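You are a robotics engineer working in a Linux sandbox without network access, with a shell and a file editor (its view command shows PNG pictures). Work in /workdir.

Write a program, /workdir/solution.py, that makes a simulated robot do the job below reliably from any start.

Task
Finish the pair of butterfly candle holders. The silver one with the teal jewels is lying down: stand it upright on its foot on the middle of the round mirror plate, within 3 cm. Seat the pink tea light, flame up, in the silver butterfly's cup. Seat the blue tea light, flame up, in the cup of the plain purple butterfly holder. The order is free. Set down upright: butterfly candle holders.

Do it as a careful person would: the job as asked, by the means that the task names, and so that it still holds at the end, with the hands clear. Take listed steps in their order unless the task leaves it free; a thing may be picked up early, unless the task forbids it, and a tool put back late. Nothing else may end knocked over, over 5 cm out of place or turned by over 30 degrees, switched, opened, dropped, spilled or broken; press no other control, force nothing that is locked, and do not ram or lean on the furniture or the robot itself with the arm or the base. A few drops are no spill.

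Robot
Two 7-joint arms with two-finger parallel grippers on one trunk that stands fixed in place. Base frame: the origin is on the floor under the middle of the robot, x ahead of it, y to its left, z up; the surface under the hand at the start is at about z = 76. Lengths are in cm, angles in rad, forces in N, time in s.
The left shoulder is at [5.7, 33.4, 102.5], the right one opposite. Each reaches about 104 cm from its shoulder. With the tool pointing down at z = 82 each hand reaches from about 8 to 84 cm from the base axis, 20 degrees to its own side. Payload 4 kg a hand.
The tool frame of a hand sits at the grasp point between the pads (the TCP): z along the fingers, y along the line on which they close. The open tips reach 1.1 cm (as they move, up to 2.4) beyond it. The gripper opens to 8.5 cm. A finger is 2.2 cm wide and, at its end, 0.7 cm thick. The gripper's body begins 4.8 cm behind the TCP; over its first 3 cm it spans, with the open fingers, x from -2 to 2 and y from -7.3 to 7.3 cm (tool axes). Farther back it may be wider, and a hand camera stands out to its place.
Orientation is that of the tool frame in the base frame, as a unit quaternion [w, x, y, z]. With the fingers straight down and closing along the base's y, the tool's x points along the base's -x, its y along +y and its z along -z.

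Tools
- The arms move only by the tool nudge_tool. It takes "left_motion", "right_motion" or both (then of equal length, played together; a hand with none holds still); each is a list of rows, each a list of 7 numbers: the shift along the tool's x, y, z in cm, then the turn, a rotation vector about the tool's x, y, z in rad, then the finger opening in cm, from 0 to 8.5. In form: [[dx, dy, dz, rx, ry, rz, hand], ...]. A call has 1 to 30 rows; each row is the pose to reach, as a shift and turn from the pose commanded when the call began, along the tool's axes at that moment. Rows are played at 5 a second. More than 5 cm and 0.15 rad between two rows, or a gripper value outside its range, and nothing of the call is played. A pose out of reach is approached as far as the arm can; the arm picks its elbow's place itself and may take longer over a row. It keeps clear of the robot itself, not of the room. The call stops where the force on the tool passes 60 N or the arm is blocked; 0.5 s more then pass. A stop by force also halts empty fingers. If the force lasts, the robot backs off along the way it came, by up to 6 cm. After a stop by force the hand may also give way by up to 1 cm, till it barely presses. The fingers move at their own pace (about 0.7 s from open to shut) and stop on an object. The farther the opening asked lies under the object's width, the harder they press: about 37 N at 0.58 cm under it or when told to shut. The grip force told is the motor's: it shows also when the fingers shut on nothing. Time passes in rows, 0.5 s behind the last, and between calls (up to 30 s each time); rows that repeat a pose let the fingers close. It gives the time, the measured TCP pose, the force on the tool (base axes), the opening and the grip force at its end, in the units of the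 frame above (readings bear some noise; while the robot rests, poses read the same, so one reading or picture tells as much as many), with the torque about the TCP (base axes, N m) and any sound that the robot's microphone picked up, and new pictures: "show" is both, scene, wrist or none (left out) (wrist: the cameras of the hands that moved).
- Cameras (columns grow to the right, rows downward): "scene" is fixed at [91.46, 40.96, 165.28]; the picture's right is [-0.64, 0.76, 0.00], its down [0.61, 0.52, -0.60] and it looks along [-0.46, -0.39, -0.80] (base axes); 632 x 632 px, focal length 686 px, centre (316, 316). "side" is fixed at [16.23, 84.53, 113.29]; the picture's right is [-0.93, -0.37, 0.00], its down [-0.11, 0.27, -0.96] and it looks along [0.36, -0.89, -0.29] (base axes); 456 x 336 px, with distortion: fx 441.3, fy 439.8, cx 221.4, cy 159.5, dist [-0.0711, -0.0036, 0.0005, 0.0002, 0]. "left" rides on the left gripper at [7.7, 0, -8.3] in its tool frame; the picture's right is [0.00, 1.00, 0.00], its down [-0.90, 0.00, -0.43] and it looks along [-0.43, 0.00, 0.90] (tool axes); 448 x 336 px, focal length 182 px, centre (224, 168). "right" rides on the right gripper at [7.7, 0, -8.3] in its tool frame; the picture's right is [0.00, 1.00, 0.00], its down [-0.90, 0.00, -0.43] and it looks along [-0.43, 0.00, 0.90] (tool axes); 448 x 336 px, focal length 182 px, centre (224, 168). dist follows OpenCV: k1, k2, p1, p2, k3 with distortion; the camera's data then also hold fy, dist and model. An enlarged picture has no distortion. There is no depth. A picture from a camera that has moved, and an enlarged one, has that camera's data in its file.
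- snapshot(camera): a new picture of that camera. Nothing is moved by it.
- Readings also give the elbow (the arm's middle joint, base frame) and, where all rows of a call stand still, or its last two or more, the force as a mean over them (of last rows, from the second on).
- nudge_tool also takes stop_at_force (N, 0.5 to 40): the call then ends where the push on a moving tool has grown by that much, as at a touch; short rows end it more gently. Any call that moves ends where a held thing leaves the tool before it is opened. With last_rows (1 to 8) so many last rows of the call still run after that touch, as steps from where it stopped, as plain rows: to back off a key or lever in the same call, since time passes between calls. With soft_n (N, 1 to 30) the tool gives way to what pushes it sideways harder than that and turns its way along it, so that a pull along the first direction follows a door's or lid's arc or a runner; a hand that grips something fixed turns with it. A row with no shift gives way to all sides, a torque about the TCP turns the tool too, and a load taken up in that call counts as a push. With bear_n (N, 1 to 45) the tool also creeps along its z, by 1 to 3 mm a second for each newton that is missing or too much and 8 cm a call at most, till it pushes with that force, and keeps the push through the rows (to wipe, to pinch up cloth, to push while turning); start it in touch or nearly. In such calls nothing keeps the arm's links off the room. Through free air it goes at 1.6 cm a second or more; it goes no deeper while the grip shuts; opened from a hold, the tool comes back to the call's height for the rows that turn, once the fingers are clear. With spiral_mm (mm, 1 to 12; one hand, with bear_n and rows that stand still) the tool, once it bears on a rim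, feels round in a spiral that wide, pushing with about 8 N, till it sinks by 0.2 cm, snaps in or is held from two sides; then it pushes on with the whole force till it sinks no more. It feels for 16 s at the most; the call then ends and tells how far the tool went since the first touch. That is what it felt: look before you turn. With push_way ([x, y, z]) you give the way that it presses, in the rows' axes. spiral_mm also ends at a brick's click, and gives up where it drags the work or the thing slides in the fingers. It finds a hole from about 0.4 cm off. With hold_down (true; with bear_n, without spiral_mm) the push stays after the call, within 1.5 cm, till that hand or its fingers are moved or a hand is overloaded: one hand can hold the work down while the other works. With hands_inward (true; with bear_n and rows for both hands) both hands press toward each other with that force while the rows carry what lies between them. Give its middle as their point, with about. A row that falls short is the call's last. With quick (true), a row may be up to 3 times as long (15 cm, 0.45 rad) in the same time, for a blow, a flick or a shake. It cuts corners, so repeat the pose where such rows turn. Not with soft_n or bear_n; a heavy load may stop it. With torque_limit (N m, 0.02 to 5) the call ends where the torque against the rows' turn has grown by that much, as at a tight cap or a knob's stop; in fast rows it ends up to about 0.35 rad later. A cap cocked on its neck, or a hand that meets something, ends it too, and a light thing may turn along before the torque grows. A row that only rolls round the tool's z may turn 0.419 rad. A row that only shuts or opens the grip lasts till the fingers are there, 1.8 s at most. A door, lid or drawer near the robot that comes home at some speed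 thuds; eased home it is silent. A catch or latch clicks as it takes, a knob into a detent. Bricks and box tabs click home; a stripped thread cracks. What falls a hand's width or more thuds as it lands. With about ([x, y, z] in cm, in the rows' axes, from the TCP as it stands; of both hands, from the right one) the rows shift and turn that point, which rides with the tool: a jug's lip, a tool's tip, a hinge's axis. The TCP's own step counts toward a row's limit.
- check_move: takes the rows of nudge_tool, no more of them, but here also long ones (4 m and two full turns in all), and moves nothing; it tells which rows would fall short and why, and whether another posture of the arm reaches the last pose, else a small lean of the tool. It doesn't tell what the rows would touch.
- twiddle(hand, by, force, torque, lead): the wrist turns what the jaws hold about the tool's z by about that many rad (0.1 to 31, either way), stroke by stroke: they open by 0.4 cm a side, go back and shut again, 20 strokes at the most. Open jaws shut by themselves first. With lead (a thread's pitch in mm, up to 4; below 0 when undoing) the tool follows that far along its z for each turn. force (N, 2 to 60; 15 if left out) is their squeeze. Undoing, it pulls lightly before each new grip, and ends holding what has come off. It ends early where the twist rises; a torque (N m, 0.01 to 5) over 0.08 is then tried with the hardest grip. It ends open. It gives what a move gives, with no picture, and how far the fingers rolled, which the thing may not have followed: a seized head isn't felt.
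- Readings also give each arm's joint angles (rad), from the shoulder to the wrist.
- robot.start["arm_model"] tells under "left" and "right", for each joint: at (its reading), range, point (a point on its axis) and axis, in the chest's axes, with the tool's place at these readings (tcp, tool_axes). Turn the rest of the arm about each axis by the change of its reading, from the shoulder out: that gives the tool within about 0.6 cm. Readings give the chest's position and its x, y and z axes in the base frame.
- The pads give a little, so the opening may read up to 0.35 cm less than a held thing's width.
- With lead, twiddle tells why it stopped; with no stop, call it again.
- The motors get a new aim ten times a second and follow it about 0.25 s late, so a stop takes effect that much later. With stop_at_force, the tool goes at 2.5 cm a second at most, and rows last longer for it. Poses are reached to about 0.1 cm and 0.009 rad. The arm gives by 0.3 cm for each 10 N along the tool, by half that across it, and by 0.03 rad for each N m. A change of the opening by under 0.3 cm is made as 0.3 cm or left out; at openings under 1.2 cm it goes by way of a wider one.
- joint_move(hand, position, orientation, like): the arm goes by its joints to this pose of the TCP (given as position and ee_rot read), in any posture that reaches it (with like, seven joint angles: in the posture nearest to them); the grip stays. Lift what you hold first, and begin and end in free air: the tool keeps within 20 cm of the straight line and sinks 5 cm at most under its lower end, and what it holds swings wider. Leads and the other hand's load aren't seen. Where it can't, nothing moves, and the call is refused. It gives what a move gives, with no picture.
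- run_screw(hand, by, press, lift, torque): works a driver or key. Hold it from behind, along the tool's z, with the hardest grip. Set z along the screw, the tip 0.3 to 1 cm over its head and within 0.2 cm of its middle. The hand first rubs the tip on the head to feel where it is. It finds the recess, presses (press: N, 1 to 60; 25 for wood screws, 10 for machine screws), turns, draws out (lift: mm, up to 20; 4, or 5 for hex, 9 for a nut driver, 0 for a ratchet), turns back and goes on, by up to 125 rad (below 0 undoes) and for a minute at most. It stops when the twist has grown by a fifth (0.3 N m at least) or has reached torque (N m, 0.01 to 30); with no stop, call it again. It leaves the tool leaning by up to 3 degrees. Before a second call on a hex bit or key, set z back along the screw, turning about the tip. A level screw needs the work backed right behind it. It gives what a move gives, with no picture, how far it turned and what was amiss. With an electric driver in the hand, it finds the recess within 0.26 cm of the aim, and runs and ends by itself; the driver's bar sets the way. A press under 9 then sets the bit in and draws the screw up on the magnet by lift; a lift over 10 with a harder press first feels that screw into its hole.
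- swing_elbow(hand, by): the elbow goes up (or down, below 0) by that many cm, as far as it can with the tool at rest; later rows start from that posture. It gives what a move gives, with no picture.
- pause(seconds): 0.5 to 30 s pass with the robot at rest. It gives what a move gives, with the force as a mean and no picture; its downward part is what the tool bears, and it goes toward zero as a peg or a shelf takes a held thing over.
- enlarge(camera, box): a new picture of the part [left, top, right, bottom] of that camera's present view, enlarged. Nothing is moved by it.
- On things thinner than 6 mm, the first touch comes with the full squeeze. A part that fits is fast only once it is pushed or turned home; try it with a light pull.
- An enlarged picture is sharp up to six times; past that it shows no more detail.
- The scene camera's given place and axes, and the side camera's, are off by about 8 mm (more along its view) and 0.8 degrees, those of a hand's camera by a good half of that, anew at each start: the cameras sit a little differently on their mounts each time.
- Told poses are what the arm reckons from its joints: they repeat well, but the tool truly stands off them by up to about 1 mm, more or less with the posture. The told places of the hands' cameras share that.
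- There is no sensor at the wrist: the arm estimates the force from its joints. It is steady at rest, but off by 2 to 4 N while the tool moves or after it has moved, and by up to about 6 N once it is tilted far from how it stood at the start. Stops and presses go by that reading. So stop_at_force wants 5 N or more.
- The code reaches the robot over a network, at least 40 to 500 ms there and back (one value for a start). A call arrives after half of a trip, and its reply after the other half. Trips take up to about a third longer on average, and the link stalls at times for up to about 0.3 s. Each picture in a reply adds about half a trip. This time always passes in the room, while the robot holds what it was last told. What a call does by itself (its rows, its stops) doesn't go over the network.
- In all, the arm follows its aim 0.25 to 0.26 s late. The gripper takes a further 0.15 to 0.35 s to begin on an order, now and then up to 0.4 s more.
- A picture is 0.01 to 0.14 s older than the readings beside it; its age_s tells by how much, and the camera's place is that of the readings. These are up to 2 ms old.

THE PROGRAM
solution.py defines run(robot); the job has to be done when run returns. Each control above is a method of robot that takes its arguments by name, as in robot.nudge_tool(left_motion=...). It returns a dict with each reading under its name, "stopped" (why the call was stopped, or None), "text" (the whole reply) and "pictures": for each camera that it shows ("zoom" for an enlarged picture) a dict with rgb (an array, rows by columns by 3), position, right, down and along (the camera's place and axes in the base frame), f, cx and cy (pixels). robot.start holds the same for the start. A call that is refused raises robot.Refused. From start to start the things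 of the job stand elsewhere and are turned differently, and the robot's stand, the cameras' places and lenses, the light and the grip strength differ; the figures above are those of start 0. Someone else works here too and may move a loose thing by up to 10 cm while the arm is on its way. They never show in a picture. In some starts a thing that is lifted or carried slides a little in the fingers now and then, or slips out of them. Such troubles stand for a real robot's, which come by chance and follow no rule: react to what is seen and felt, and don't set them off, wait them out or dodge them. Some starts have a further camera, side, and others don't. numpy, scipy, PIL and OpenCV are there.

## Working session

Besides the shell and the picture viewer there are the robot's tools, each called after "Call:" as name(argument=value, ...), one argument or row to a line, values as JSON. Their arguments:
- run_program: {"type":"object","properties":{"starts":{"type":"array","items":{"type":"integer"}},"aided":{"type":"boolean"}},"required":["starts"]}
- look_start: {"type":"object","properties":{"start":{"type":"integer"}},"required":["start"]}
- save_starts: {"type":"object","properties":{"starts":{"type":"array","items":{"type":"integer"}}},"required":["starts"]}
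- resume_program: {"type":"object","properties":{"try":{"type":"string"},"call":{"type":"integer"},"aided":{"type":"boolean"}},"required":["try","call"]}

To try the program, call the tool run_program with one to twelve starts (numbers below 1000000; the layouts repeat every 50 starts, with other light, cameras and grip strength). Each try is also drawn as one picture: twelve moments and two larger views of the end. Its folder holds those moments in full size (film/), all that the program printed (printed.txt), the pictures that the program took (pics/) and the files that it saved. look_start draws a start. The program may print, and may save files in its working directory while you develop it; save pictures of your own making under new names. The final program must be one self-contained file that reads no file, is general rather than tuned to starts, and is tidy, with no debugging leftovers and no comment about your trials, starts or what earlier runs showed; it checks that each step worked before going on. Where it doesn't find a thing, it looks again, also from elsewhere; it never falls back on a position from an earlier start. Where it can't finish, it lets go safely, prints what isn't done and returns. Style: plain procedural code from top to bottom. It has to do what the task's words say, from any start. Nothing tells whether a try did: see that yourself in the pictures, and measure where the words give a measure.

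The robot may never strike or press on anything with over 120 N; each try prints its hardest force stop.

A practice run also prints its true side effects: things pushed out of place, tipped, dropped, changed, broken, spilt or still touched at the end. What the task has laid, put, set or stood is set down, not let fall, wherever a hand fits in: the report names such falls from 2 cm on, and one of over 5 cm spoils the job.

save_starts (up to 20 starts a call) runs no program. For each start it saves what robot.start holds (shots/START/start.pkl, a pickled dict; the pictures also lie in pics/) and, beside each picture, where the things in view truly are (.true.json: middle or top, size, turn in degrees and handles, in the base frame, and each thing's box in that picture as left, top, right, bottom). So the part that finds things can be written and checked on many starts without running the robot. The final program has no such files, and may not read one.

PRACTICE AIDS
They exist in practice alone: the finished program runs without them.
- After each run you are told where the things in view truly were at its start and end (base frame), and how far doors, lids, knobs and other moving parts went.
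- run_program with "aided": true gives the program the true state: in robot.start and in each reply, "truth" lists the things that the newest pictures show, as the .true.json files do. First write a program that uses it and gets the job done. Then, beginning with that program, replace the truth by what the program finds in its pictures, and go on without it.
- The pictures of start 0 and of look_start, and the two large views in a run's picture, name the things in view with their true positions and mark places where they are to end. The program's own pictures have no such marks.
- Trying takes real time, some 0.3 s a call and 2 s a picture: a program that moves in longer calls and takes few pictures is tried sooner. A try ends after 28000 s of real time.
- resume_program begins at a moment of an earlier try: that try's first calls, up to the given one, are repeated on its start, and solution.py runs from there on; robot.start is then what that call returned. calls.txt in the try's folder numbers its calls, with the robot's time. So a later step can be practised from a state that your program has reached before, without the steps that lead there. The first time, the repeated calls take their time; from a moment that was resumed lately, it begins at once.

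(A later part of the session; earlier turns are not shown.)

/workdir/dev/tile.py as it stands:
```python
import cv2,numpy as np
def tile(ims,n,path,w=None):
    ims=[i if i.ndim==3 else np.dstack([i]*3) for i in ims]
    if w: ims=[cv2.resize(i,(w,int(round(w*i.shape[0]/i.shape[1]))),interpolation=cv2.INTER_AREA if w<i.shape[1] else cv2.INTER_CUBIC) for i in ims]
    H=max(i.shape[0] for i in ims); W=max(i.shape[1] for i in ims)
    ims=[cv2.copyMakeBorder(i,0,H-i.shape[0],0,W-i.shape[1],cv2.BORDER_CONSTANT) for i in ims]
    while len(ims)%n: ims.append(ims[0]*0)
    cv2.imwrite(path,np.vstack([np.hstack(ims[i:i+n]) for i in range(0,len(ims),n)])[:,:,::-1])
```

```bash
cd /workdir/dev; cat p1_base.py p2_motion.py
```

```text
"""Stand the silver butterfly holder on the mirror plate and seat both tea lights.

Lengths are in cm and angles in rad.  A pose is a pair (position, rotation matrix).
A holder's frame has its origin under the middle of the foot, x along the wings,
y from the wings toward the cup and z up.
"""
import itertools
from types import SimpleNamespace

import cv2
import numpy as np
from scipy import ndimage
from scipy.spatial import cKDTree
from scipy.spatial.transform import Rotation

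HANDS = ("left", "right")
HOLDERS, LIGHTS = ("purple", "silver"), ("blue", "pink")
PLACES = {"blue": "purple", "silver": "mirror", "pink": "silver"}  # where each thing belongs
LABELS = {"purple": "purple holder", "silver": "silver holder", "blue": "blue tea light", "pink": "pink tea light",
          "mirror": "mirror plate"}
UP = np.array([0.0, 0.0, 1.0])
TABLE_Z = 76.0
OPEN = 8.5

# Shapes of the things.
MIRROR_RADIUS, MIRROR_HEIGHT = 6.35, 0.3
LIGHT_RADIUS, LIGHT_HEIGHT, FLAME_HEIGHT = 1.885, 1.78, 3.72
HELD_RADIUS = {"blue": 1.87, "pink": 1.85}  # as a light shows between the fingers
FOOT_RADIUS = 4.23
CUP_Y, CUP_RADIUS, CUP_FLOOR, CUP_RIM = 0.8, 2.055, 0.35, 1.73
WING_HINGE_Y, WING_FOLD = -3.07, 0.412
WING_OUTLINE = np.array([
    (0, 0.4), (0, 5.8), (0.45, 5.4), (1, 6.3), (2, 7.5), (3, 8.55), (4, 9.45), (5, 10.05), (6, 10.45),
    (6.9, 10.68), (6.95, 10.5), (6.4, 9.8), (6.22, 9.1), (6.2, 8), (6.05, 7), (5.85, 6), (5.1, 4.85),
    (4.3, 4.4), (3.65, 4.05), (3.95, 3.5), (4.05, 2.7), (3.85, 1.95), (4.35, 1.7), (4.58, 1.15),
    (4.4, 0.6), (3.9, 0.25), (3.3, 0.4), (3, 0.85), (2.2, 0.45), (1.3, 0.35)])
WING_JEWELS = np.array([
    (0.97, 6.06), (1.4, 6.53), (1.8, 7.01), (2.25, 7.5), (2.63, 7.97), (3.09, 8.44), (3.54, 8.87), (3.97, 9.25),
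    (4.51, 9.6), (5.04, 9.83), (5.57, 10.09), (6.11, 10.29), (6.67, 10.5), (5.76, 8.82), (5.31, 8.47),
    (4.78, 8.16), (4.27, 7.87), (5.61, 6.81), (5.08, 6.6), (4.53, 6.36), (3.95, 6.24)])

S = SimpleNamespace()  # the robot, its newest readings and what has been found


class Setback(Exception):
    """A step did not work out; the caller looks again and retries."""


# ---------------------------------------------------------------- geometry

def unit(v):
    return v / np.linalg.norm(v, axis=-1, keepdims=True)


def turn(axis, angle):
    return Rotation.from_euler(axis, angle).as_matrix()


def rotvec(R):
    return Rotation.from_matrix(R).as_rotvec()


def rotmat(w):
    return Rotation.from_rotvec(w).as_matrix()


def compose(a, b):
    return a[0] + a[1] @ b[0], a[1] @ b[1]


def invert(a):
    return -a[1].T @ a[0], a[1].T


def apply(pose, points):
    return np.asarray(points, float) @ pose[1].T + pose[0]


def shifted(pose, shift):
    return pose[0] + shift, pose[1]


def backed(pose, distance):
    """The tool pose drawn back along the fingers."""
    return pose[0] - distance * pose[1][:, 2], pose[1]


def tool_rotation(heading, lean):
    """Fingers down, their tips swung by `lean` toward `heading`, the camera's side."""
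    return turn("z", heading) @ turn("y", -lean) @ np.diag([1.0, -1.0, -1.0])


def between(a, b, count):
    """`count` evenly spaced poses after a, the last one being b."""
    share = np.arange(1, count + 1)[:, None] / count
    return list(zip(a[0] + share * (b[0] - a[0]), a[1] @ rotmat(share * rotvec(a[1].T @ b[1]))))


def steps_along(start, waypoints, step, swing):
    poses = []
    for goal in waypoints:
        count = max(np.linalg.norm(goal[0] - start[0]) / step, np.linalg.norm(rotvec(start[1].T @ goal[1])) / swing, 1)
        poses += between(start, goal, int(np.ceil(count)))
        start = goal
    return poses


def circle(radius, centre=(0, 0, 0), count=48, start=0.0, end=2 * np.pi):
    angle = start + (end - start) * (np.arange(count) + 0.5) / count
    return np.column_stack([radius * np.cos(angle), radius * np.sin(angle), 0 * angle]) + centre


def on_wing(flat, side, behind=0.0):
    """Points (out from the body, up) of a wing, in the holder's frame."""
    out, up = np.asarray(flat, float).T
    c, s = np.cos(WING_FOLD), np.sin(WING_FOLD)
    return np.column_stack([side * (out * c + behind * s), WING_HINGE_Y + out * s - behind * c, up])


def wing_cloud():
    """Points that cover a holder's wings and feelers."""
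    grid = np.mgrid[0:7:0.8, 0.5:11:0.8].reshape(2, -1).T
    outline = WING_OUTLINE.astype(np.float32)
    flat = np.vstack([WING_OUTLINE, [p for p in grid if cv2.pointPolygonTest(outline, tuple(p), False) > 0]])
    feelers = [(side * x, -3.1, z) for side in (1, -1) for x, z in ((0.2, 7), (0.5, 8.5), (1.4, 9.6), (2.2, 8.9))]
    return np.vstack([on_wing(flat, 1), on_wing(flat, -1), feelers])


WING_CLOUD = wing_cloud()
HOLDER_CLOUD = np.vstack([WING_CLOUD, circle(FOOT_RADIUS, count=28), circle(CUP_RADIUS, (0, CUP_Y, CUP_RIM), 14)])
LIGHT_CLOUD = np.vstack([circle(LIGHT_RADIUS, count=12), circle(LIGHT_RADIUS, (0, 0, LIGHT_HEIGHT), 12),
                         [(0, 0, FLAME_HEIGHT)]])

JEWELS = np.vstack([on_wing(WING_JEWELS, 1, 0.08), on_wing(WING_JEWELS, -1, 0.08),
                    [(0, -3.26, 0.7 + 0.559 * i) for i in range(10)]])


def cloud_of(name):
    return HOLDER_CLOUD if name in HOLDERS else LIGHT_CLOUD if name in LIGHTS else circle(MIRROR_RADIUS, count=16)


def middle_of(name, pose):
    return apply(pose, (0, -1.3, 4.8) if name in HOLDERS else (0, 0, 1.2) if name in LIGHTS else (0, 0, 0))


def heading_of(v):
    return np.arctan2(v[1], v[0])


def tilt_of(pose):
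    return np.arccos(np.clip(pose[1][2, 2], -1, 1))


def cup_of(holder):
    """The middle of the floor of the cup of a holder at this pose."""
    return apply(holder, (0, CUP_Y, CUP_FLOOR))


# ---------------------------------------------------------------- kinematics and clearance

# Balls (x, y, z, radius) that cover the hand, in the tool frame; the fingers are added by opening.
HAND_BALLS = np.array(
    [(0, 0, z, 4.3) for z in (-26, -21, -16.5, -12.5)]
    + [(8.2, 0, -9.6, 2.0), (5, 0, -11.3, 1.2), (-4.3, 0, -9.8, 2.3)]
    + [(x, side * y, z, r) for side in (1, -1) for x, y, z, r in
       ((5.5, 2.5, -15.5, 2.8), (0, 1.8, -7, 2.5), (0, 5.6, -7.3, 1.8))])
# Boxes (low corner, high corner) of the trunk: its beam, its pole and the two arm mounts.
TRUNK_BOXES = np.array([[(-7, -48, 60), (17, 48, 74)], [(-10, -4, 74), (-1, 4, 200)],
                        [(1, 28, 74), (11, 38, 107)], [(1, -38, 74), (11, -28, 107)]], float)
# Boxes to keep out of, from the table's near right corner: the glue gun, its stick, the lamp, the trays,
# the sponge, the stamp with its pad, the bowl and the jars along the back.
TABLE_BOXES = np.array([[(30, 43.1, 0), (37, 48.1, 13)], [(37, 43.8, 0), (46, 50.3, 13)],
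                        [(26.5, 43.8, 10.5), (31, 46.3, 12)], [(33.5, 29.8, 38.5), (90, 48.8, 43)],
                        [(25, 8, 0), (50, 36, 2.5)], [(26, 143, 0), (38, 160, 4)], [(38, 126, 0), (52, 160, 9)],
                        [(45, 111, 0), (52, 123, 10)], [(52, 0, 0), (90, 160, 16)]], float)


def forward(hand, q):
    """TCP, tool rotation, joint places and joint axes for an array of postures."""
    model = S.robot.start["arm_model"][hand]
    chest = np.array(S.robot.start["chest position"])
    R, t = np.tile(np.eye(3), (len(q), 1, 1)), np.zeros((len(q), 3))
    places, axes = [], []
    for i in range(7):
        axis, point = unit(np.array(model["axis"][i])), chest + model["point"][i]
        places.append(R @ point + t)
        axes.append(R @ axis)
        K, angle = np.cross(np.eye(3), axis), (q[:, i] - model["at"][i])[:, None, None]
        R = R @ (np.eye(3) + np.sin(angle) * K + (1 - np.cos(angle)) * (K @ K))
        t = places[-1] - R @ point
    return R @ (chest + model["tcp"]) + t, R @ np.transpose(model["tool_axes"]), np.stack(places, 1), np.stack(axes, 1)


def joint_range(hand):
    return np.transpose(S.robot.start["arm_model"][hand]["range"])


def step_toward(hand, q, p, R, damping):
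    """One least-motion step of the postures q toward the poses (p, R), and how far off they were."""
    tcp, tool, places, axes = forward(hand, q)
    error = np.hstack([(p - tcp) / 50, rotvec(R @ tool.transpose(0, 2, 1))])
    J = np.concatenate([np.cross(axes, tcp[:, None] - places) / 50, axes], 2)
    change = (J @ np.linalg.solve(J.transpose(0, 2, 1) @ J + damping * np.eye(6), error[..., None]))[..., 0]
    change /= np.maximum(1, np.abs(change).max(1, keepdims=True) / 0.6)
    return np.clip(q + change, *joint_range(hand)), np.linalg.norm(error, axis=1)


def finger_balls(gap):
    half = gap / 2
    return np.array([(0, side * y, z, r) for side in (1, -1) for y, z, r in
                     ((0.3 * gap + 3.9, -4, 1.7), (half + 1, -2, 1.5), (half + 0.5, 0.3, 1.1))])


def arm_balls(hand, q, gap, load=None):
    """Centres and radii of balls that cover the arm, the hand and the points `load` in the tool frame."""
    tcp, tool, places, _ = forward(hand, q)
    upper = places[:, 1, None] + np.linspace(0.4, 1, 5)[:, None] * (places[:, 3, None] - places[:, 1, None])
    fore = places[:, 3, None] + np.linspace(0.2, 1, 5)[:, None] * (places[:, 5, None] - places[:, 3, None])
    local = np.vstack([HAND_BALLS, finger_balls(gap)])
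    if load is not None:
        local = np.vstack([local, np.column_stack([load, np.full(len(load), 0.2)])])
    centres = np.concatenate([upper, fore, tcp[:, None] + local[:, :3] @ tool.transpose(0, 2, 1)], 1)
    return centres, np.r_[[5.5] * 4, 6.5, [5.2] * 5, local[:, 3]]


def box_distance(points, box):
    outside = np.maximum(box[0] - points, points - box[1])
    return np.linalg.norm(np.maximum(outside, 0), axis=-1) + np.minimum(outside.max(-1), 0)


def thing_points(ignore):
    """Points on the loose things but those named; of a holder named as (name, "cup") the wings still count."""
    clouds = [apply(pose, WING_CLOUD if (name, "cup") in ignore else cloud_of(name))
              for name, pose in S.things.items() if name not in ("mirror", *ignore)]
    return np.vstack(clouds + [np.zeros((1, 3))])


def comfort(hand, q, gap, ignore=(), load=None):
    """For each posture: 1 where it is well clear of everything and of the joints' ends, below 0 where it collides."""
    centres, radii = arm_balls(hand, q, gap, load)
    other = HANDS[hand == "left"]
    other_centres, other_radii = arm_balls(other, S.planned.get(other, joints(other))[None], OPEN)
    bulk = 10 + len(HAND_BALLS)
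    room = np.where(centres[:, :bulk, 0] > S.corner[0] - 8, centres[:, :bulk, 2] - TABLE_Z - radii[:bulk], 9)
    gaps = [room[:, :10] / 6, room[:, 10:] / 2, (centres[:, bulk:, 2] - TABLE_Z) / 0.2 + 1]
    gaps += [(box_distance(centres, S.corner + box) - radii) / 2.5 for box in TABLE_BOXES]
    gaps += [(box_distance(centres[:, 4:], box) - radii[4:]) / 5 for box in TRUNK_BOXES]
    gaps.append((cKDTree(thing_points(ignore)).query(centres, distance_upper_bound=14)[0] - radii)
                / np.where(np.arange(len(radii)) < 10, 5, 2.5))
    gaps.append((cKDTree(other_centres[0]).query(centres)[0] - other_radii.max() - radii) / 6)
    own = np.linalg.norm(centres[:, :4, None] - centres[:, None, 10:bulk], axis=-1).min(1)
    gaps.append((own - 5.5 - radii[10:bulk]) / 4)
    low, high = joint_range(hand)
    gaps.append(np.minimum(q - low, high - q) / 0.25)
    return np.minimum(np.hstack(gaps).min(1), 1)


def postures_for(hand, pose, count=60):
    """Distinct postures that reach the pose."""
    q = np.random.default_rng(0).uniform(*joint_range(hand), (count, 7)) * (0.5, 0.5, 0.7, 1, 0.7, 1, 1)
    q[:, 1] = np.abs(q[:, 1])
    q[0] = joints(hand)
    for damping in [0.02] * 14 + [1e-4] * 8:
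        q, error = step_toward(hand, q, *pose, damping)
    q = q[error < 0.005]
    return q[np.unique(np.round(q / 0.35), axis=0, return_index=True)[1]]


def follow(hand, q, poses):
    """The postures that the arm passes from each q along the poses, and whether it keeps up with ease."""
    path, ease = [], np.ones(len(q))
    for pose in poses:
        last = q
        for _ in range(3):
            q, error = step_toward(hand, q, *pose, 1e-4)
        ease = np.minimum(ease, np.minimum(2.5 - np.abs(q - last).max(1) / 0.25, 2 - error / 0.01))
        path.append(q)
        if ease.max() < 0:
            break
    return np.stack(path, 1), np.maximum(ease, -1)


def rate(hand, q, start, legs):
    """Worst comfort from each posture q at `start` along legs of (waypoints, opening, ignore, load); end postures."""
    score = np.ones(len(q))
    for waypoints, gap, ignore, load in legs:
        if not (score > 0).any():
            break
        path, ease = follow(hand, q, [start] + steps_along(start, waypoints, 3.0, 0.15))
        score = np.minimum(score, ease)
        alive = score > 0
        if alive.any():
            clear = comfort(hand, path[alive].reshape(-1, 7), gap, ignore, load)
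            score[alive] = np.minimum(score[alive], clear.reshape(alive.sum(), -1).min(1))
        q, start = path[:, -1], waypoints[-1]
    return score, q


def best_posture(hand, start, legs):
    """The posture at `start` from which the legs are best driven; None if there is none."""
    q = postures_for(hand, start)
    score = rate(hand, q, start, legs)[0]
    if score.max(initial=-9) < 0.1:
        return None
    return q[np.argmax(np.minimum(score, 0.6) - 0.05 * np.linalg.norm(q - joints(hand), axis=1))]


# ---------------------------------------------------------------- motion

def joints(hand):
    return np.array(S.reading[hand + "_joint angles"], float)


def tool_pose(hand, reading=None):
    reading = reading or S.reading
    w, x, y, z = reading[hand + "_ee_rot"]
    return np.array(reading[hand + "_position"], float), Rotation.from_quat([x, y, z, w]).as_matrix()


def note_reading(hand, reading, aim):
    """Keep the readings and the pose that the hand was last told; return why it stopped, if it did."""
    S.reading = reading
    actual = tool_pose(hand)
    reached = np.linalg.norm(actual[0] - aim[0]) < 0.4 and np.linalg.norm(rotvec(actual[1].T @ aim[1])) < 0.03
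    S.aim[hand] = aim if reached and not reading["stopped"] else actual
    return reading["stopped"]


def move(hand, waypoints, gap=None, step=3.0, swing=0.1, **options):
    """Drive the tool along straight lines through the waypoints; return why it stopped, if it did."""
    if gap is not None:
        S.gap[hand] = gap
    poses = steps_along(S.aim[hand], waypoints, step, swing)
    for first in range(0, len(poses), 30):
        chunk, back = poses[first:first + 30], invert(S.aim[hand])
        local = [compose(back, pose) for pose in chunk]
        rows = [np.r_[p, rotvec(R), S.gap[hand]].tolist() for p, R in local]
        try:
            stopped = note_reading(hand, S.robot.nudge_tool(**{hand + "_motion": rows}, **options), chunk[-1])
        except S.robot.Refused as refusal:
            return str(refusal)
        if stopped:
            return stopped
        if np.linalg.norm(S.aim[hand][0] - chunk[-1][0]) > 1.5:
            return "out of reach"
    return None


def glide(hand, waypoints, **options):
    """A move that has to get through."""
    stopped = move(hand, waypoints, **options)
    if stopped:
        raise Setback(f"the {hand} arm stopped: {stopped}")


def set_fingers(hand, gap):
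    """Open or shut the fingers where the tool stands; return their opening."""
    move(hand, [S.aim[hand]] * 3, gap)
    return S.reading[hand + "_finger_gap"]


def joint_route(hand, goal, ignore=(), load=None):
    """Postures on a clear way from the present one to the goal, by one or two stops; None if none is found."""
    start, share = joints(hand), np.linspace(0, 1, 13)[1:, None]

    def legs(a, b):
        """The postures between pairs of ends, each leg's least comfort, and its liking."""
        a, b = np.broadcast_arrays(a, b)
        ways = a[:, None] + share * (b - a)[:, None]
        clear = comfort(hand, ways.reshape(-1, 7), S.gap[hand], ignore, load).reshape(len(ways), -1)
        tcp = forward(hand, ways.reshape(-1, 7))[0].reshape(len(ways), -1, 3)
        length = np.linalg.norm(np.diff(tcp, axis=1), axis=2).sum(1)
        shunned = (cKDTree(S.refused).query(tcp)[0] < 18).mean(1)
        return ways, clear.min(1), 0.5 * clear.mean(1) - 3 * shunned - 0.002 * length - 0.05 * np.linalg.norm(b - a, axis=1)

    needed = min(0.25, comfort(hand, np.array([start, goal]), S.gap[hand], ignore, load).min() - 0.05)
    spread = S.rng.normal(size=(200, 7)) * S.rng.uniform(0.05, 0.7, (200, 1))
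    stops = start + S.rng.uniform(0, 1, (200, 1)) * (goal - start) + spread
    low, high = joint_range(hand)
    stops = np.vstack([(start + goal) / 2, np.clip(stops, low + (0.3, 0.3, 0.3, 0.7, 0.3, 0.3, 0.3), high - 0.3)])
    (out, out_clear, out_liking), (home, home_clear, home_liking) = legs(start, stops), legs(stops, goal)
    clear = np.minimum(out_clear, home_clear)
    best = np.argmax(clear + out_liking + home_liking - 9 * (clear < needed))
    if clear[best] >= needed:
        return np.vstack([start, out[best], home[best]])
    first, last = (np.argsort(-np.minimum(c, needed) - 0.01 * S.rng.random(len(c)))[:20] for c in (out_clear, home_clear))
    first, last = np.repeat(first, 20), np.tile(last, 20)
    middle, clear, liking = legs(stops[first], stops[last])
    clear = np.minimum(clear, np.minimum(out_clear[first], home_clear[last]))
    best = np.argmax(clear + liking + out_liking[first] + home_liking[last] - 9 * (clear < needed))
    return np.vstack([start, out[first[best]], middle[best], home[last[best]]]) if clear[best] >= needed else None


def drive(hand, route, pose):
    """Take the arm through the postures of the route, the last of which has the tool at `pose`; False if it declines."""
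    tcp, tool, _, _ = forward(hand, route)
    at = 0
    while at < len(route) - 1:
        to = at + 1
        while to < len(route) - 1:
            line = np.linspace(route[at], route[to + 1], to + 2 - at)
            chord = np.linspace(tcp[at], tcp[to + 1], to + 2 - at)
            if (np.abs(line - route[at:to + 2]).max() > 0.05 or np.abs(route[to + 1] - route[at]).max() > 2.0
                    or np.linalg.norm(chord - tcp[at:to + 2], axis=1).max() > 4.0):
                break
            to += 1
        aim = pose if to == len(route) - 1 else (tcp[to], tool[to])
        x, y, z, w = Rotation.from_matrix(aim[1]).as_quat().tolist()
        try:
            reading = S.robot.joint_move(hand=hand, position=aim[0].tolist(), orientation=[w, x, y, z],
                                         like=route[to].tolist())
        except S.robot.Refused:
            S.refused.append(aim[0])
            return False
        if note_reading(hand, reading, aim):
            raise Setback(f"the {hand} arm stopped: {reading['stopped']}")
        at = to
    return True


def travel(hand, goal, pose, ignore=(), load=None):
    """Take the arm by its joints to the posture `goal`, which has the tool at `pose`; whether a way was found."""
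    for _ in range(4):
        route = joint_route(hand, goal, ignore, load)
        if route is None or drive(hand, route, pose):
            return route is not None
    return False
```

```bash
cd /workdir/dev; cat e21.py; cat x_route.py; cat harness.py; cat lv.sh; cat ed.py
```

```text
exec(open('off.py').read())
def tell(j,t):
    if j is None: return 'none %.0fs |'%(time.time()-t)
    st=pick_legs(j)[0][0][-1]
    if j.route:
        ps=steps_along(st,j.route.legs[0][0],3,0.1); P=np.array([compose(p,j.held)[0] for p in ps])-S.corner
        d='rows %d h %.1f in %.0f lk %.2f'%(len(ps),np.median(P[:,2]),P[:,0].min(),j.route.liking)
    else: d='JOINTS'
    return '%s%s %s sc %.2f ch %.2f c %.2f %s %.0fs |'%(j.name[0],'>' if j.into else '',j.hand[0],j.score,j.chain,j.cost,d,time.time()-t)
for s in eval(sys.argv[1]):
    load(s); S.held=None; S.rng=np.random.default_rng(0); S.failures=dict.fromkeys(PLACES,0); S.refused=[np.zeros(3)]; S.seen_seated=set(LIGHTS)
    S.parked = {hand: station(hand, PARKING)[1][0] for hand in HANDS}; out=[]
    for n in range(5):
        if not undone(): break
        t=time.time(); j=next_job(); out.append(tell(j,t))
        if j is None: break
        S.things[j.name]=j.goal if j.name in HOLDERS else (j.goal[0],np.eye(3))
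    print(s,*out,flush=True)

def _gl(hand,way,**k):
    if S.held: say('    glide',hand,'from',S.aim[hand][0],'rows',len(steps_along(S.aim[hand],way,k.get('step',3.0),0.1)),' '.join('%s %d'%(w[0].round(0),np.degrees(heading_of(w[1][:,1]))) for w in way))
wrap('glide',before=_gl)


# ======== practice harness
import pickle, builtins, time as _time
np.set_printoptions(precision=2,suppress=True,linewidth=170)
NAMES={'silver':'jewelled butterfly candle holder','purple':'plain butterfly candle holder','mirror':'mirror candle plate','pink':'pink battery tea light','blue':'blue battery tea light'}
H=SimpleNamespace(truth={},log=[],tag='',fresh=set())
def poses_of(truth):
    T={t['name']:t for t in truth if 'centre' in t}; out={}
    for k,n in NAMES.items():
        if n not in T: continue
        t=T[n]; R=Rotation.from_euler('ZX',[t['yaw'],-t['tilt']],degrees=True).as_matrix()
        out[k]=(np.array(t['centre'])-R[:,2]*{'silver':5.35,'purple':5.35,'mirror':0.15}.get(k,1.85),R)
    return out
def say(*a):
    with open('log.txt','a') as f: builtins.print('%4.0f'%S.reading['time_s'],*a,file=f)
def print(*a): say('PRINT',*a); builtins.print(*a)
def err(name,pose):
    if name not in H.truth or pose is None: return ''
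    t=H.truth[name]; d=middle_of(name,pose)-middle_of(name,t)
    a=np.degrees(np.linalg.norm(rotvec(pose[1]@t[1].T)) if name in HOLDERS else np.arccos(np.clip(pose[1][:,2]@t[1][:,2],-1,1)))
    return 'err %s %.1fdeg%s'%(d,a,' BAD' if np.linalg.norm(d)>0.9 or a>7 else '')+('' if name in H.fresh else ' (stale)')
def wrap(fname,after=None,before=None):
    f=globals()[fname]
    def g(*a,**k):
        if before: before(*a,**k)
        r=f(*a,**k)
        if after: after(r,*a,**k)
        return r
    globals()[fname]=g
def _view(v,reading,key,hand):
    tr=poses_of(reading.get('truth',[])); H.truth.update(tr); H.fresh=set(tr); v.index=len(H.log)
    p=dict(reading['pictures'][key]); p['rgb']=cv2.imencode('.png',p['rgb'])[1]
    H.log.append(dict(hand=hand,pic=p,gap=v.gap,tool=tool_pose(hand,reading),truth=dict(H.truth),fresh=H.fresh,things=dict(S.things),held=S.held,corner=S.corner,calls=[],q={h:reading[h+'_joint angles'] for h in HANDS},raw=[t for t in reading.get('truth',[]) if t['name'] in NAMES.values()]))
wrap('view_of',_view)
def _rec(kind):
    def f(r,view,name,*a):
        H.log[view.index]['calls'].append((kind,name,a,r)); say('   ',kind,name,view.hand[0],'#%d'%view.index,'share %.2f'%r[1],err(name,r[0]))
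    return f
wrap('track',_rec('track')); wrap('search',_rec('search'))
wrap('find',lambda r,name,views:say('  find',name,'True' if r[1]>PLAIN else 'weak' if r[1]>SURE else 'False','%.2f'%r[1],*((middle_of(name,r[0]),'tilt %.2f'%tilt_of(r[0]),err(name,r[0])) if r[0] else ())))
wrap('find_table',lambda r,v:say('  table',r,S.corner,S.corner[:2]-(H.truth['silver'][0][:2]-(40.1,89.5)) if 'silver' in H.truth else ''))
wrap('calibrate',lambda r,h,rd:say('calib',h,S.cameras[h].mount[0]-S.cameras[h].told[0]))
def _hold(r,job,view):
    H.log[view.index]['calls'].append(('hold',job.name,(job.grip,job.width),job.held)); g=invert(job.grip)
    say('    hold',job.name,'#%d'%view.index,'gap',view.gap,S.reading[job.hand+'_grip_force'],job.held[0]-g[0],np.degrees(rotvec(job.held[1]@g[1].T)),err(job.name,S.things[job.name]))
wrap('measure_hold',_hold)
wrap('transfer',before=lambda j:say('JOB',j.name,j.hand,'into',j.into,'score %.2f chain %.2f cost %.2f'%(j.score,j.chain,j.cost),'goal',j.goal[0],round(np.degrees(heading_of(j.goal[1][:,1]))),'cpu %.0f'%_time.process_time()))
wrap('let_go',before=lambda j:say('  let go at',tool_pose(j.hand)[0]-put_pose(j)[0],S.reading['stopped']))
wrap('set_aside',before=lambda j:say('  SET ASIDE'))
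wrap('drive',before=lambda h,r,p:S.held and say('  BY JOINTS',len(r)))
wrap('joint_route',lambda r,h,g,*a:r is None and say('  NO ROUTE',h,joints(h).tolist(),g.tolist()))
wrap('move',lambda r,h,*a,**k:r and say('    stop',h,r[:90],tool_pose(h)[0],S.reading[h+'_force']))
_ch=check_hold
def check_hold(job):
    try: _ch(job)
    except Setback:
        say('  HOLD FAILED gap',S.reading[job.hand+'_finger_gap'],'force',S.reading[job.hand+'_grip_force'],'tool',tool_pose(job.hand)[0],S.reading['text'][-200:].replace(chr(10),' ')); snapshot(job.hand); raise
_run=run
class Spy:
    def __init__(s,r): s.r=r
    def __getattr__(s,k): return getattr(s.r,k)
    def joint_move(s,**k):
        try:
            w,x,y,z=k['orientation']; R=Rotation.from_quat([x,y,z,w]).as_matrix()
            with open('jm.txt','a') as f: builtins.print(k['hand'],*np.round(k['position'],1),*np.round(R[:,2],2),*np.round(k['like'],2),file=f)
            return s.r.joint_move(**k)
        except s.r.Refused as e:
            say('  REFUSED',k['hand'],'from',joints(k['hand']).tolist(),'to',np.round(k['like'],3).tolist(),'other',joints(HANDS[k['hand']=='left']).tolist(),e); raise
def run(robot):
    robot=Spy(robot)
    try: _run(robot)
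    except Exception:
        import traceback; say(traceback.format_exc()); raise
    finally: say('END cpu %.0f'%_time.process_time()); pickle.dump(H.log,open('views.pkl','wb'))
#!/bin/bash
# brief log view
for f in /workdir/runs/$1/log.txt; do echo "== $f"; grep -E "${2:-JOB|PRINT|BAD|INJECT|NO ROUTE|SET ASIDE|BY JOINTS|False|weak|REFUSED|Error|File|END|let go|offset}" $f | grep -v 'find.*True.*stale' | cut -c1-${W:-135} | awk '!s[substr($0,5)]++'; done
def sub(p,*pairs):
    s=open(p).read()
    for a,b in zip(pairs[::2],pairs[1::2]):
        assert s.count(a)==1,(p,s.count(a),a[:70])
        s=s.replace(a,b)
    open(p,'w').write(s)
```

```bash
cd /workdir/dev; cat e23.py; cat off.py; cat p4_vision.py | sed -n 1,140p
```

```text
exec(open('off.py').read())
import inspect
for s in (9,13):
  for a,b in ((1,1),(2,1),(0.5,1),(1,2),(1,0.5),(2,2),(0.5,0.5),(2,0.5),(0.5,2),(3,3)):
    code=open('p3_plan.py').read(); code=code[code.index('def sweep('):code.index('def exposure(')]
    exec(code.replace('np.outer(shares, spin',f'np.outer(shares**{a}, spin').replace('np.outer(shares, pitch',f'np.outer(shares**{b}, pitch'))
    load(s); S.held=None; S.rng=np.random.default_rng(0); S.failures=dict.fromkeys(PLACES,0); S.refused=[np.zeros(3)]; S.seen_seated=set(LIGHTS)
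    S.parked = {hand: station(hand, PARKING)[1][0] for hand in HANDS}; out=[]
    for yaw in (-150,-120,-90,0):
        j=new_job('silver','right',wing_grip(np.radians(26)),(S.things["mirror"][0] + MIRROR_HEIGHT * UP, turn("z", np.radians(yaw))),0); j.score=0.8
        with_other_parked(j.hand); q=postures_for(j.hand,approach(j,1)); sc,l=rate(j.hand,q,approach(j,1),pick_legs(j))
        r=best_route(j,l[sc>0.45],pick_legs(j)[0][0][-1],30)
        out.append(r and (float(round(r.liking,2)),float(r.scores.max().round(2))))
    print(s,a,b,out,flush=True)
  print(l[sc>0.3],sc[sc>0.3])
import pickle,json,glob,time,sys,os
src=''.join(open(f).read() for f in sorted(glob.glob('/workdir/dev/p[0-9]_*.py')))
exec(src)
np.set_printoptions(precision=2,suppress=True,linewidth=160)
def truth_of(s):
    T={}
    for f in glob.glob(f'/workdir/shots/{s}/pics/*.true.json'):
        for t in json.load(open(f))['things']:
            if 'centre' in t: T[t['name']]=t
    return T
NAMES={'silver':'jewelled butterfly candle holder','purple':'plain butterfly candle holder','mirror':'mirror candle plate','pink':'pink battery tea light','blue':'blue battery tea light'}
def poses_of(T):
    out={}
    for k,n in NAMES.items():
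        if n not in T: continue
        t=T[n]; R=Rotation.from_euler('ZX',[t['yaw'],-t['tilt']],degrees=True).as_matrix()
        out[k]=(np.array(t['centre'])-R[:,2]*{'silver':5.35,'purple':5.35,'mirror':0.15}.get(k,1.85),R)
    return out
def load(s):
    d=pickle.load(open(f'/workdir/shots/{s}/start.pkl','rb'))
    S.robot=SimpleNamespace(start=d); S.reading=d; S.things=poses_of(truth_of(s)); S.corner=np.r_[S.things['silver'][0][:2]-(40.1,89.5),76]
    S.planned={}; S.gap={h:8.5 for h in HANDS}; S.aim={h:tool_pose(h) for h in HANDS}
import tile
S.cameras={}
def draw(view,pose,outline,im=None,col=(255,0,0),k=2):
    if im is None: im=cv2.resize(np.clip(view.rgb,0,255).astype(np.uint8),None,fx=k,fy=k,interpolation=cv2.INTER_CUBIC)
    if len(outline):
        for u in project(view,apply(pose,outline[:,:3])): cv2.circle(im,tuple(np.round(((u+0.5)*k-0.5)*8).astype(int).tolist()),7,col,-1,cv2.LINE_AA,3)
    return im
def logs(pattern):
    for d in sorted(glob.glob('/workdir/runs/'+pattern)):
        try: L=pickle.load(open(d+'/log.pkl','rb'))
        except Exception: continue
        def rd(e): h=e['hand']; return {'pictures':{h:e['pic']},h+'_finger_gap':e['gap'],h+'_position':e['tool'][0],h+'_ee_rot':np.roll(Rotation.from_matrix(e['tool'][1]).as_quat(),1)}
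        for e in L:
            if e['tag']=='startfingers': calibrate(e['hand'],rd(e))
        for i,e in enumerate(L):
            if 'hand' in e: yield d.split('/')[-1]+'/%d'%i,e['tag'],(lambda e=e:view_of(rd(e),e['hand'],e['hand'])),e['truth']
def tune(obs,make,P,sig,rounds=6,width=1.0):
    """obs: list of [view,name,pose0,freedom]; make(P)->shape"""
    P=np.array(P,float); P0=P.copy(); sig=np.array(sig,float); m=len(P); xs=[]
    for v,name,pose,fr in obs:
        p,q=fit(v,name,make(P),pose,fr,12); w=rotvec(p[1]@pose[1].T); xs.append(np.linalg.lstsq(fr.T,np.r_[p[0]-pose[0],w],rcond=None)[0])
    for it in range(rounds):
        H=np.diag(1/sig**2); g=(P0-P)/sig**2; keep=[]; tot=[]
        for (v,name,pose,fr),x in zip(obs,xs):
            now=twisted(pose,x@fr,pose[0]); ol=make(P)(v,now); u,n=outline_pixels(v,now,ol); off=np.arange(-5,5.1,0.5)
            st,be,ce=edge_belief(v,name,u[:,None]+off[:,None]*n[:,None],n[:,None],now[0]); be*=np.where(ol[:,9:]>0,ce,1)
            b,h,a=st[:,:-2],st[:,1:-1],st[:,2:]; r,c=np.nonzero((h>b)&(h>=a)&(be[:,1:-1]>0.2)); f=off[c+1]+0.25*((b-a)/(b-2*h+a-1e-6))[r,c]
            w=be[r,c+1]*np.exp(-0.5*(f/(width*(2 if it<rounds//2 else 1)))**2); tot.append(w.sum()/len(ol))
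            Jx=np.column_stack([((project(v,apply(twisted(pose,(x+0.01*e)@fr,pose[0]),ol[:,:3]))-u)*n).sum(1)/0.01 for e in np.eye(len(x))])[r]
            cols=[]
            for e in np.eye(m):
                for d in (1e-4,-1e-4,1e-6):
                    o2=make(P+d*e)(v,now)
                    if len(o2)==len(ol): break
                cols.append(((project(v,apply(now,o2[:,:3]))-u)*n).sum(1)/d if len(o2)==len(ol) else 0*u[:,0])
            Jp=np.column_stack(cols)[r]; A=np.linalg.inv(Jx.T@(w[:,None]*Jx)+np.eye(len(x))); B=Jx.T@(w[:,None]*Jp); gx=Jx.T@(w*f)-x
            H+=Jp.T@(w[:,None]*Jp)-B.T@A@B; g+=Jp.T@(w*f)-B.T@A@gx; keep.append((A,B,gx))
        dP=np.linalg.solve(H,g); P+=dP
        for x,(A,B,gx) in zip(xs,keep): x+=A@(gx-B@dP)
    print('P',P.round(3).tolist(),'\nsd',np.sqrt(np.diag(np.linalg.inv(H))).round(3).tolist(),'share',np.percentile(tot,[0,50,100]))
    return P,[twisted(pose,x@fr,pose[0]) for (v,name,pose,fr),x in zip(obs,xs)]
class Run:
    def __init__(s,name):
        s.dir=glob.glob('/workdir/runs/'+name)[0]; s.L=pickle.load(open(s.dir+'/views.pkl','rb')); s.cams=None
    def rd(s,i):
        e=s.L[i]; h=e['hand']; p=dict(e['pic']); p['rgb']=cv2.imdecode(p['rgb'],-1)
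        return {'pictures':{h:p},h+'_finger_gap':e['gap'],h+'_position':e['tool'][0],h+'_ee_rot':np.roll(Rotation.from_matrix(e['tool'][1]).as_quat(),1)}
    def view(s,i):
        if s.cams is None:
            S.cameras={}
            for k in (0,1): calibrate(s.L[k]['hand'],s.rd(k))
            s.cams=S.cameras
        S.cameras=s.cams; e=s.L[i]; S.things=dict(e['things']); S.held=e['held']; S.corner=e['corner']
        return view_of(s.rd(i),e['hand'],e['hand'])
def runs(pattern):
    for d in sorted(glob.glob('/workdir/runs/'+pattern)):
        if os.path.exists(d+'/views.pkl'): yield Run(d.split('/')[-1])
_load=load
def load(s):
    _load(s)
    if len(S.things)<5:
        for r in runs(f'*_start{s}'):
            for e in r.L[:8]:
                for k,p in e['truth'].items(): S.things.setdefault(k,p)
            break
    if s==1: S.things.setdefault('mirror',(np.array([44.9,5.3,76]),np.eye(3))); S.things.setdefault('purple',(np.array([54.4,-34.6,76]),turn('z',np.radians(-99))))


# ---------------------------------------------------------------- fitting outlines to pictures

# Hue (the angle of log red/green, log blue/green) and least saturation of each thing's colour.
TINTS = {"pink": (0.42, 0.06), "purple": (1.24, 0.08), "blue": (2.38, 0.06), "silver": (3.0, 0.10)}


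def told_pose(picture):
    axes = np.column_stack([picture[axis] for axis in ("right", "down", "along")])
    return np.array(picture["position"], float), rotmat(rotvec(axes))


def view_of(reading, key, hand):
    """A hand camera's picture, white-balanced, with the camera's corrected pose."""
    picture, camera = reading["pictures"][key], S.cameras[hand]
    tool = compose(told_pose(picture), invert(camera.told))
    rgb = cv2.GaussianBlur((picture["rgb"] / camera.white).astype(np.float32), (0, 0), 0.9)
    return SimpleNamespace(hand=hand, pose=compose(tool, camera.mount), tool=tool, gap=reading[hand + "_finger_gap"],
                           f=picture["f"], centre=np.array([picture["cx"], picture["cy"]]) - 0.5,
                           rgb=rgb, slopes=np.gradient(rgb, axis=(1, 0)), tints={})


def project(view, points):
    local = (points - view.pose[0]) @ view.pose[1]
    return local[..., :2] / np.maximum(local[..., 2:], 0.5) * view.f + view.centre


def pixels_per_cm(view, point):
    return view.f / max((point - view.pose[0]) @ view.pose[1][:, 2], 1.0)


def sample(image, pixels):
    return cv2.remap(image, pixels.astype(np.float32), None, cv2.INTER_LINEAR)


def tint_map(view, name):
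    """How much each pixel has the colour of the thing, from 0 to 1."""
    if name not in view.tints:
        if name in TINTS:
            hue, least = TINTS[name]
            red, green, blue = np.log(view.rgb + 8).transpose(2, 0, 1)
            chroma = (red - green + 1j * (blue - green)) * np.exp(-1j * hue)
            tint = (chroma.real - 1.6 * np.abs(chroma.imag) - least) / 0.1
        else:
            tint = (130 - view.rgb.mean(2)) / 70
        view.tints[name] = np.clip(tint, 0, 1).astype(np.float32)
    return view.tints[name]


def in_sight(view, points):
    """Which points lie in the picture and not behind the camera's own fingers."""
    pixels = project(view, points)
    seen = ((pixels > 2) & (pixels < np.array(view.rgb.shape[1::-1]) - 3)).all(-1)
    eye, local = apply(invert(view.tool), view.pose[0]), apply(invert(view.tool), points)
    tip = 2.45 - 1.3 * (view.gap / OPEN) ** 2
    for face in (1.1, 0.0, -1.1):
        share = (eye[0] - face) / np.maximum(eye[0] - local[..., 0], 1e-3)
        _, y, z = np.moveaxis(eye + share[..., None] * (local - eye), -1, 0)
        aside = np.abs(y) - view.gap / 2
        seen &= (share > 1) | (z > tip) | (z > -4.6) & ((aside < 0) | (aside > 0.9 + 1.2 * (tip - z)))
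    return seen


def edge_points(points, tangents, inside, tinted):
    """Rows of an outline: a point, the edge's direction, a point inside, and whether the thing's colour ends there."""
    return np.column_stack([*np.broadcast_arrays(points, tangents, inside), np.broadcast_to(tinted, len(points))])


def outline_pixels(view, pose, outline):
    """Where the outline's points lie in the picture, and their outward normals there."""
    points = apply(pose, outline[:, :3])
    pixels = project(view, points)
    normals = unit((project(view, points + 0.02 * outline[:, 3:6] @ pose[1].T) - pixels)[..., ::-1] * (1, -1) + 1e-9)
    outward = ((pixels - project(view, apply(pose, outline[:, 6:9]))) * normals).sum(-1, keepdims=True)
    return pixels, np.where(outward < 0, -normals, normals)


def edge_belief(view, name, pixels, normals, place):
    """An edge with these normals at the pixels: its strength, the belief in it, and how far the thing's colour ends."""
    right, down = (sample(slope, pixels) for slope in view.slopes)
    across = ((right * normals[..., :1] + down * normals[..., 1:]) ** 2).mean(-1)
    along = ((right * normals[..., 1:] - down * normals[..., :1]) ** 2).mean(-1)
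    strength = np.sqrt(np.maximum(across - 3 * along, 0))
    tint, aside = tint_map(view, name), max(2.0, 0.16 * pixels_per_cm(view, place)) * normals
    colour_ends = np.clip(2 * (sample(tint, pixels - aside) - sample(tint, pixels + aside)), 0, 1)
    return strength, strength / (strength + 3), colour_ends


def twisted(pose, twist, pivot):
    """The pose turned by twist[3:] about the pivot and shifted by twist[:3]."""
    R = rotmat(twist[3:])
    return pivot + twist[:3] + R @ (pose[0] - pivot), R @ pose[1]


def fit(view, name, shape, pose, freedom, reach, pivot=None):
    """Move the pose by the twists in `freedom` (one likely error each) till its outline lies on the picture's edges.

    Edges are sought `reach` pixels far.  Returns the pose and the share of the outline that is borne out,
    which is low unless the thing's colour is there too.
    """
    rng, size = np.random.default_rng(0), len(freedom)
    pivot, x = pose[0] if pivot is None else pivot, np.zeros(size)
    for reach in (reach, max(reach / 3, 4), 4):
        now = twisted(pose, x @ freedom, pivot)
        outline = shape(view, now)
        if len(outline) < 12:
            return pose, 0.0
        pixels, normals = outline_pixels(view, now, outline)
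        offsets = np.arange(-int(reach) - 1, int(reach) + 1.1, 0.5)
        lines = pixels[:, None] + offsets[:, None] * normals[:, None]
        strength, belief, colour_ends = edge_belief(view, name, lines, normals[:, None], now[0])
        belief *= np.where(outline[:, 9:] > 0, colour_ends, 1)
        before, here, after = strength[:, :-2], strength[:, 1:-1], strength[:, 2:]
        row, column = np.nonzero((here > before) & (here >= after) & (belief[:, 1:-1] > 0.2))
        if len(row) < 12:
            return pose, 0.0
        found = offsets[column + 1] + 0.25 * ((before - after) / (before - 2 * here + after - 1e-6))[row, column]
        weight = belief[row, column + 1]
        J = np.column_stack([((project(view, apply(twisted(pose, (x + 0.01 * e) @ freedom, pivot), outline[:, :3]))
                               - pixels) * normals).sum(1) / 0.01 for e in np.eye(size)])[row]
        draws = rng.choice(len(row), (600, min(size + 1, 5)), p=weight ** 3 / (weight ** 3).sum())
        A = J[draws].transpose(0, 2, 1)
        steps = np.linalg.solve(A @ J[draws] + np.eye(size), A @ found[draws, None] - x[:, None])[..., 0]
        steps[0] = 0
        support = np.exp(-0.5 * ((steps @ J.T - found) / (1 + reach / 20)) ** 2) @ weight
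        step = steps[np.argmax(support - 0.5 * ((x + steps) ** 2).sum(1))]
        for width in (2.0, 1.5, 1.0, 1.0, 1.0):
            trust = weight * np.exp(-0.5 * ((J @ step - found) / width) ** 2)
            step = np.linalg.solve(J.T @ (trust[:, None] * J) + np.eye(size), J.T @ (trust * found) - x)
        x = x + step
    borne, tinted = np.bincount(row, trust, len(outline)), outline[:, 9] > 0
    return twisted(pose, x @ freedom, pivot), min(borne.mean(), 2 * (borne[tinted].sum() + 1) / (tinted.sum() + 2))


def likely_poses(view, name, shape, poses, shifts, slack, count=4):
    """Of the poses, each moved by each of the shifts, those whose outlines lie best within `slack` pixels of edges."""
    grid = np.dstack(np.meshgrid(np.arange(view.rgb.shape[1]), np.arange(view.rgb.shape[0])))
    disc = cv2.getStructuringElement(cv2.MORPH_ELLIPSE, (2 * int(slack) + 1,) * 2)
    maps = np.zeros((2, 16, *grid.shape[:2]), np.float32)
```

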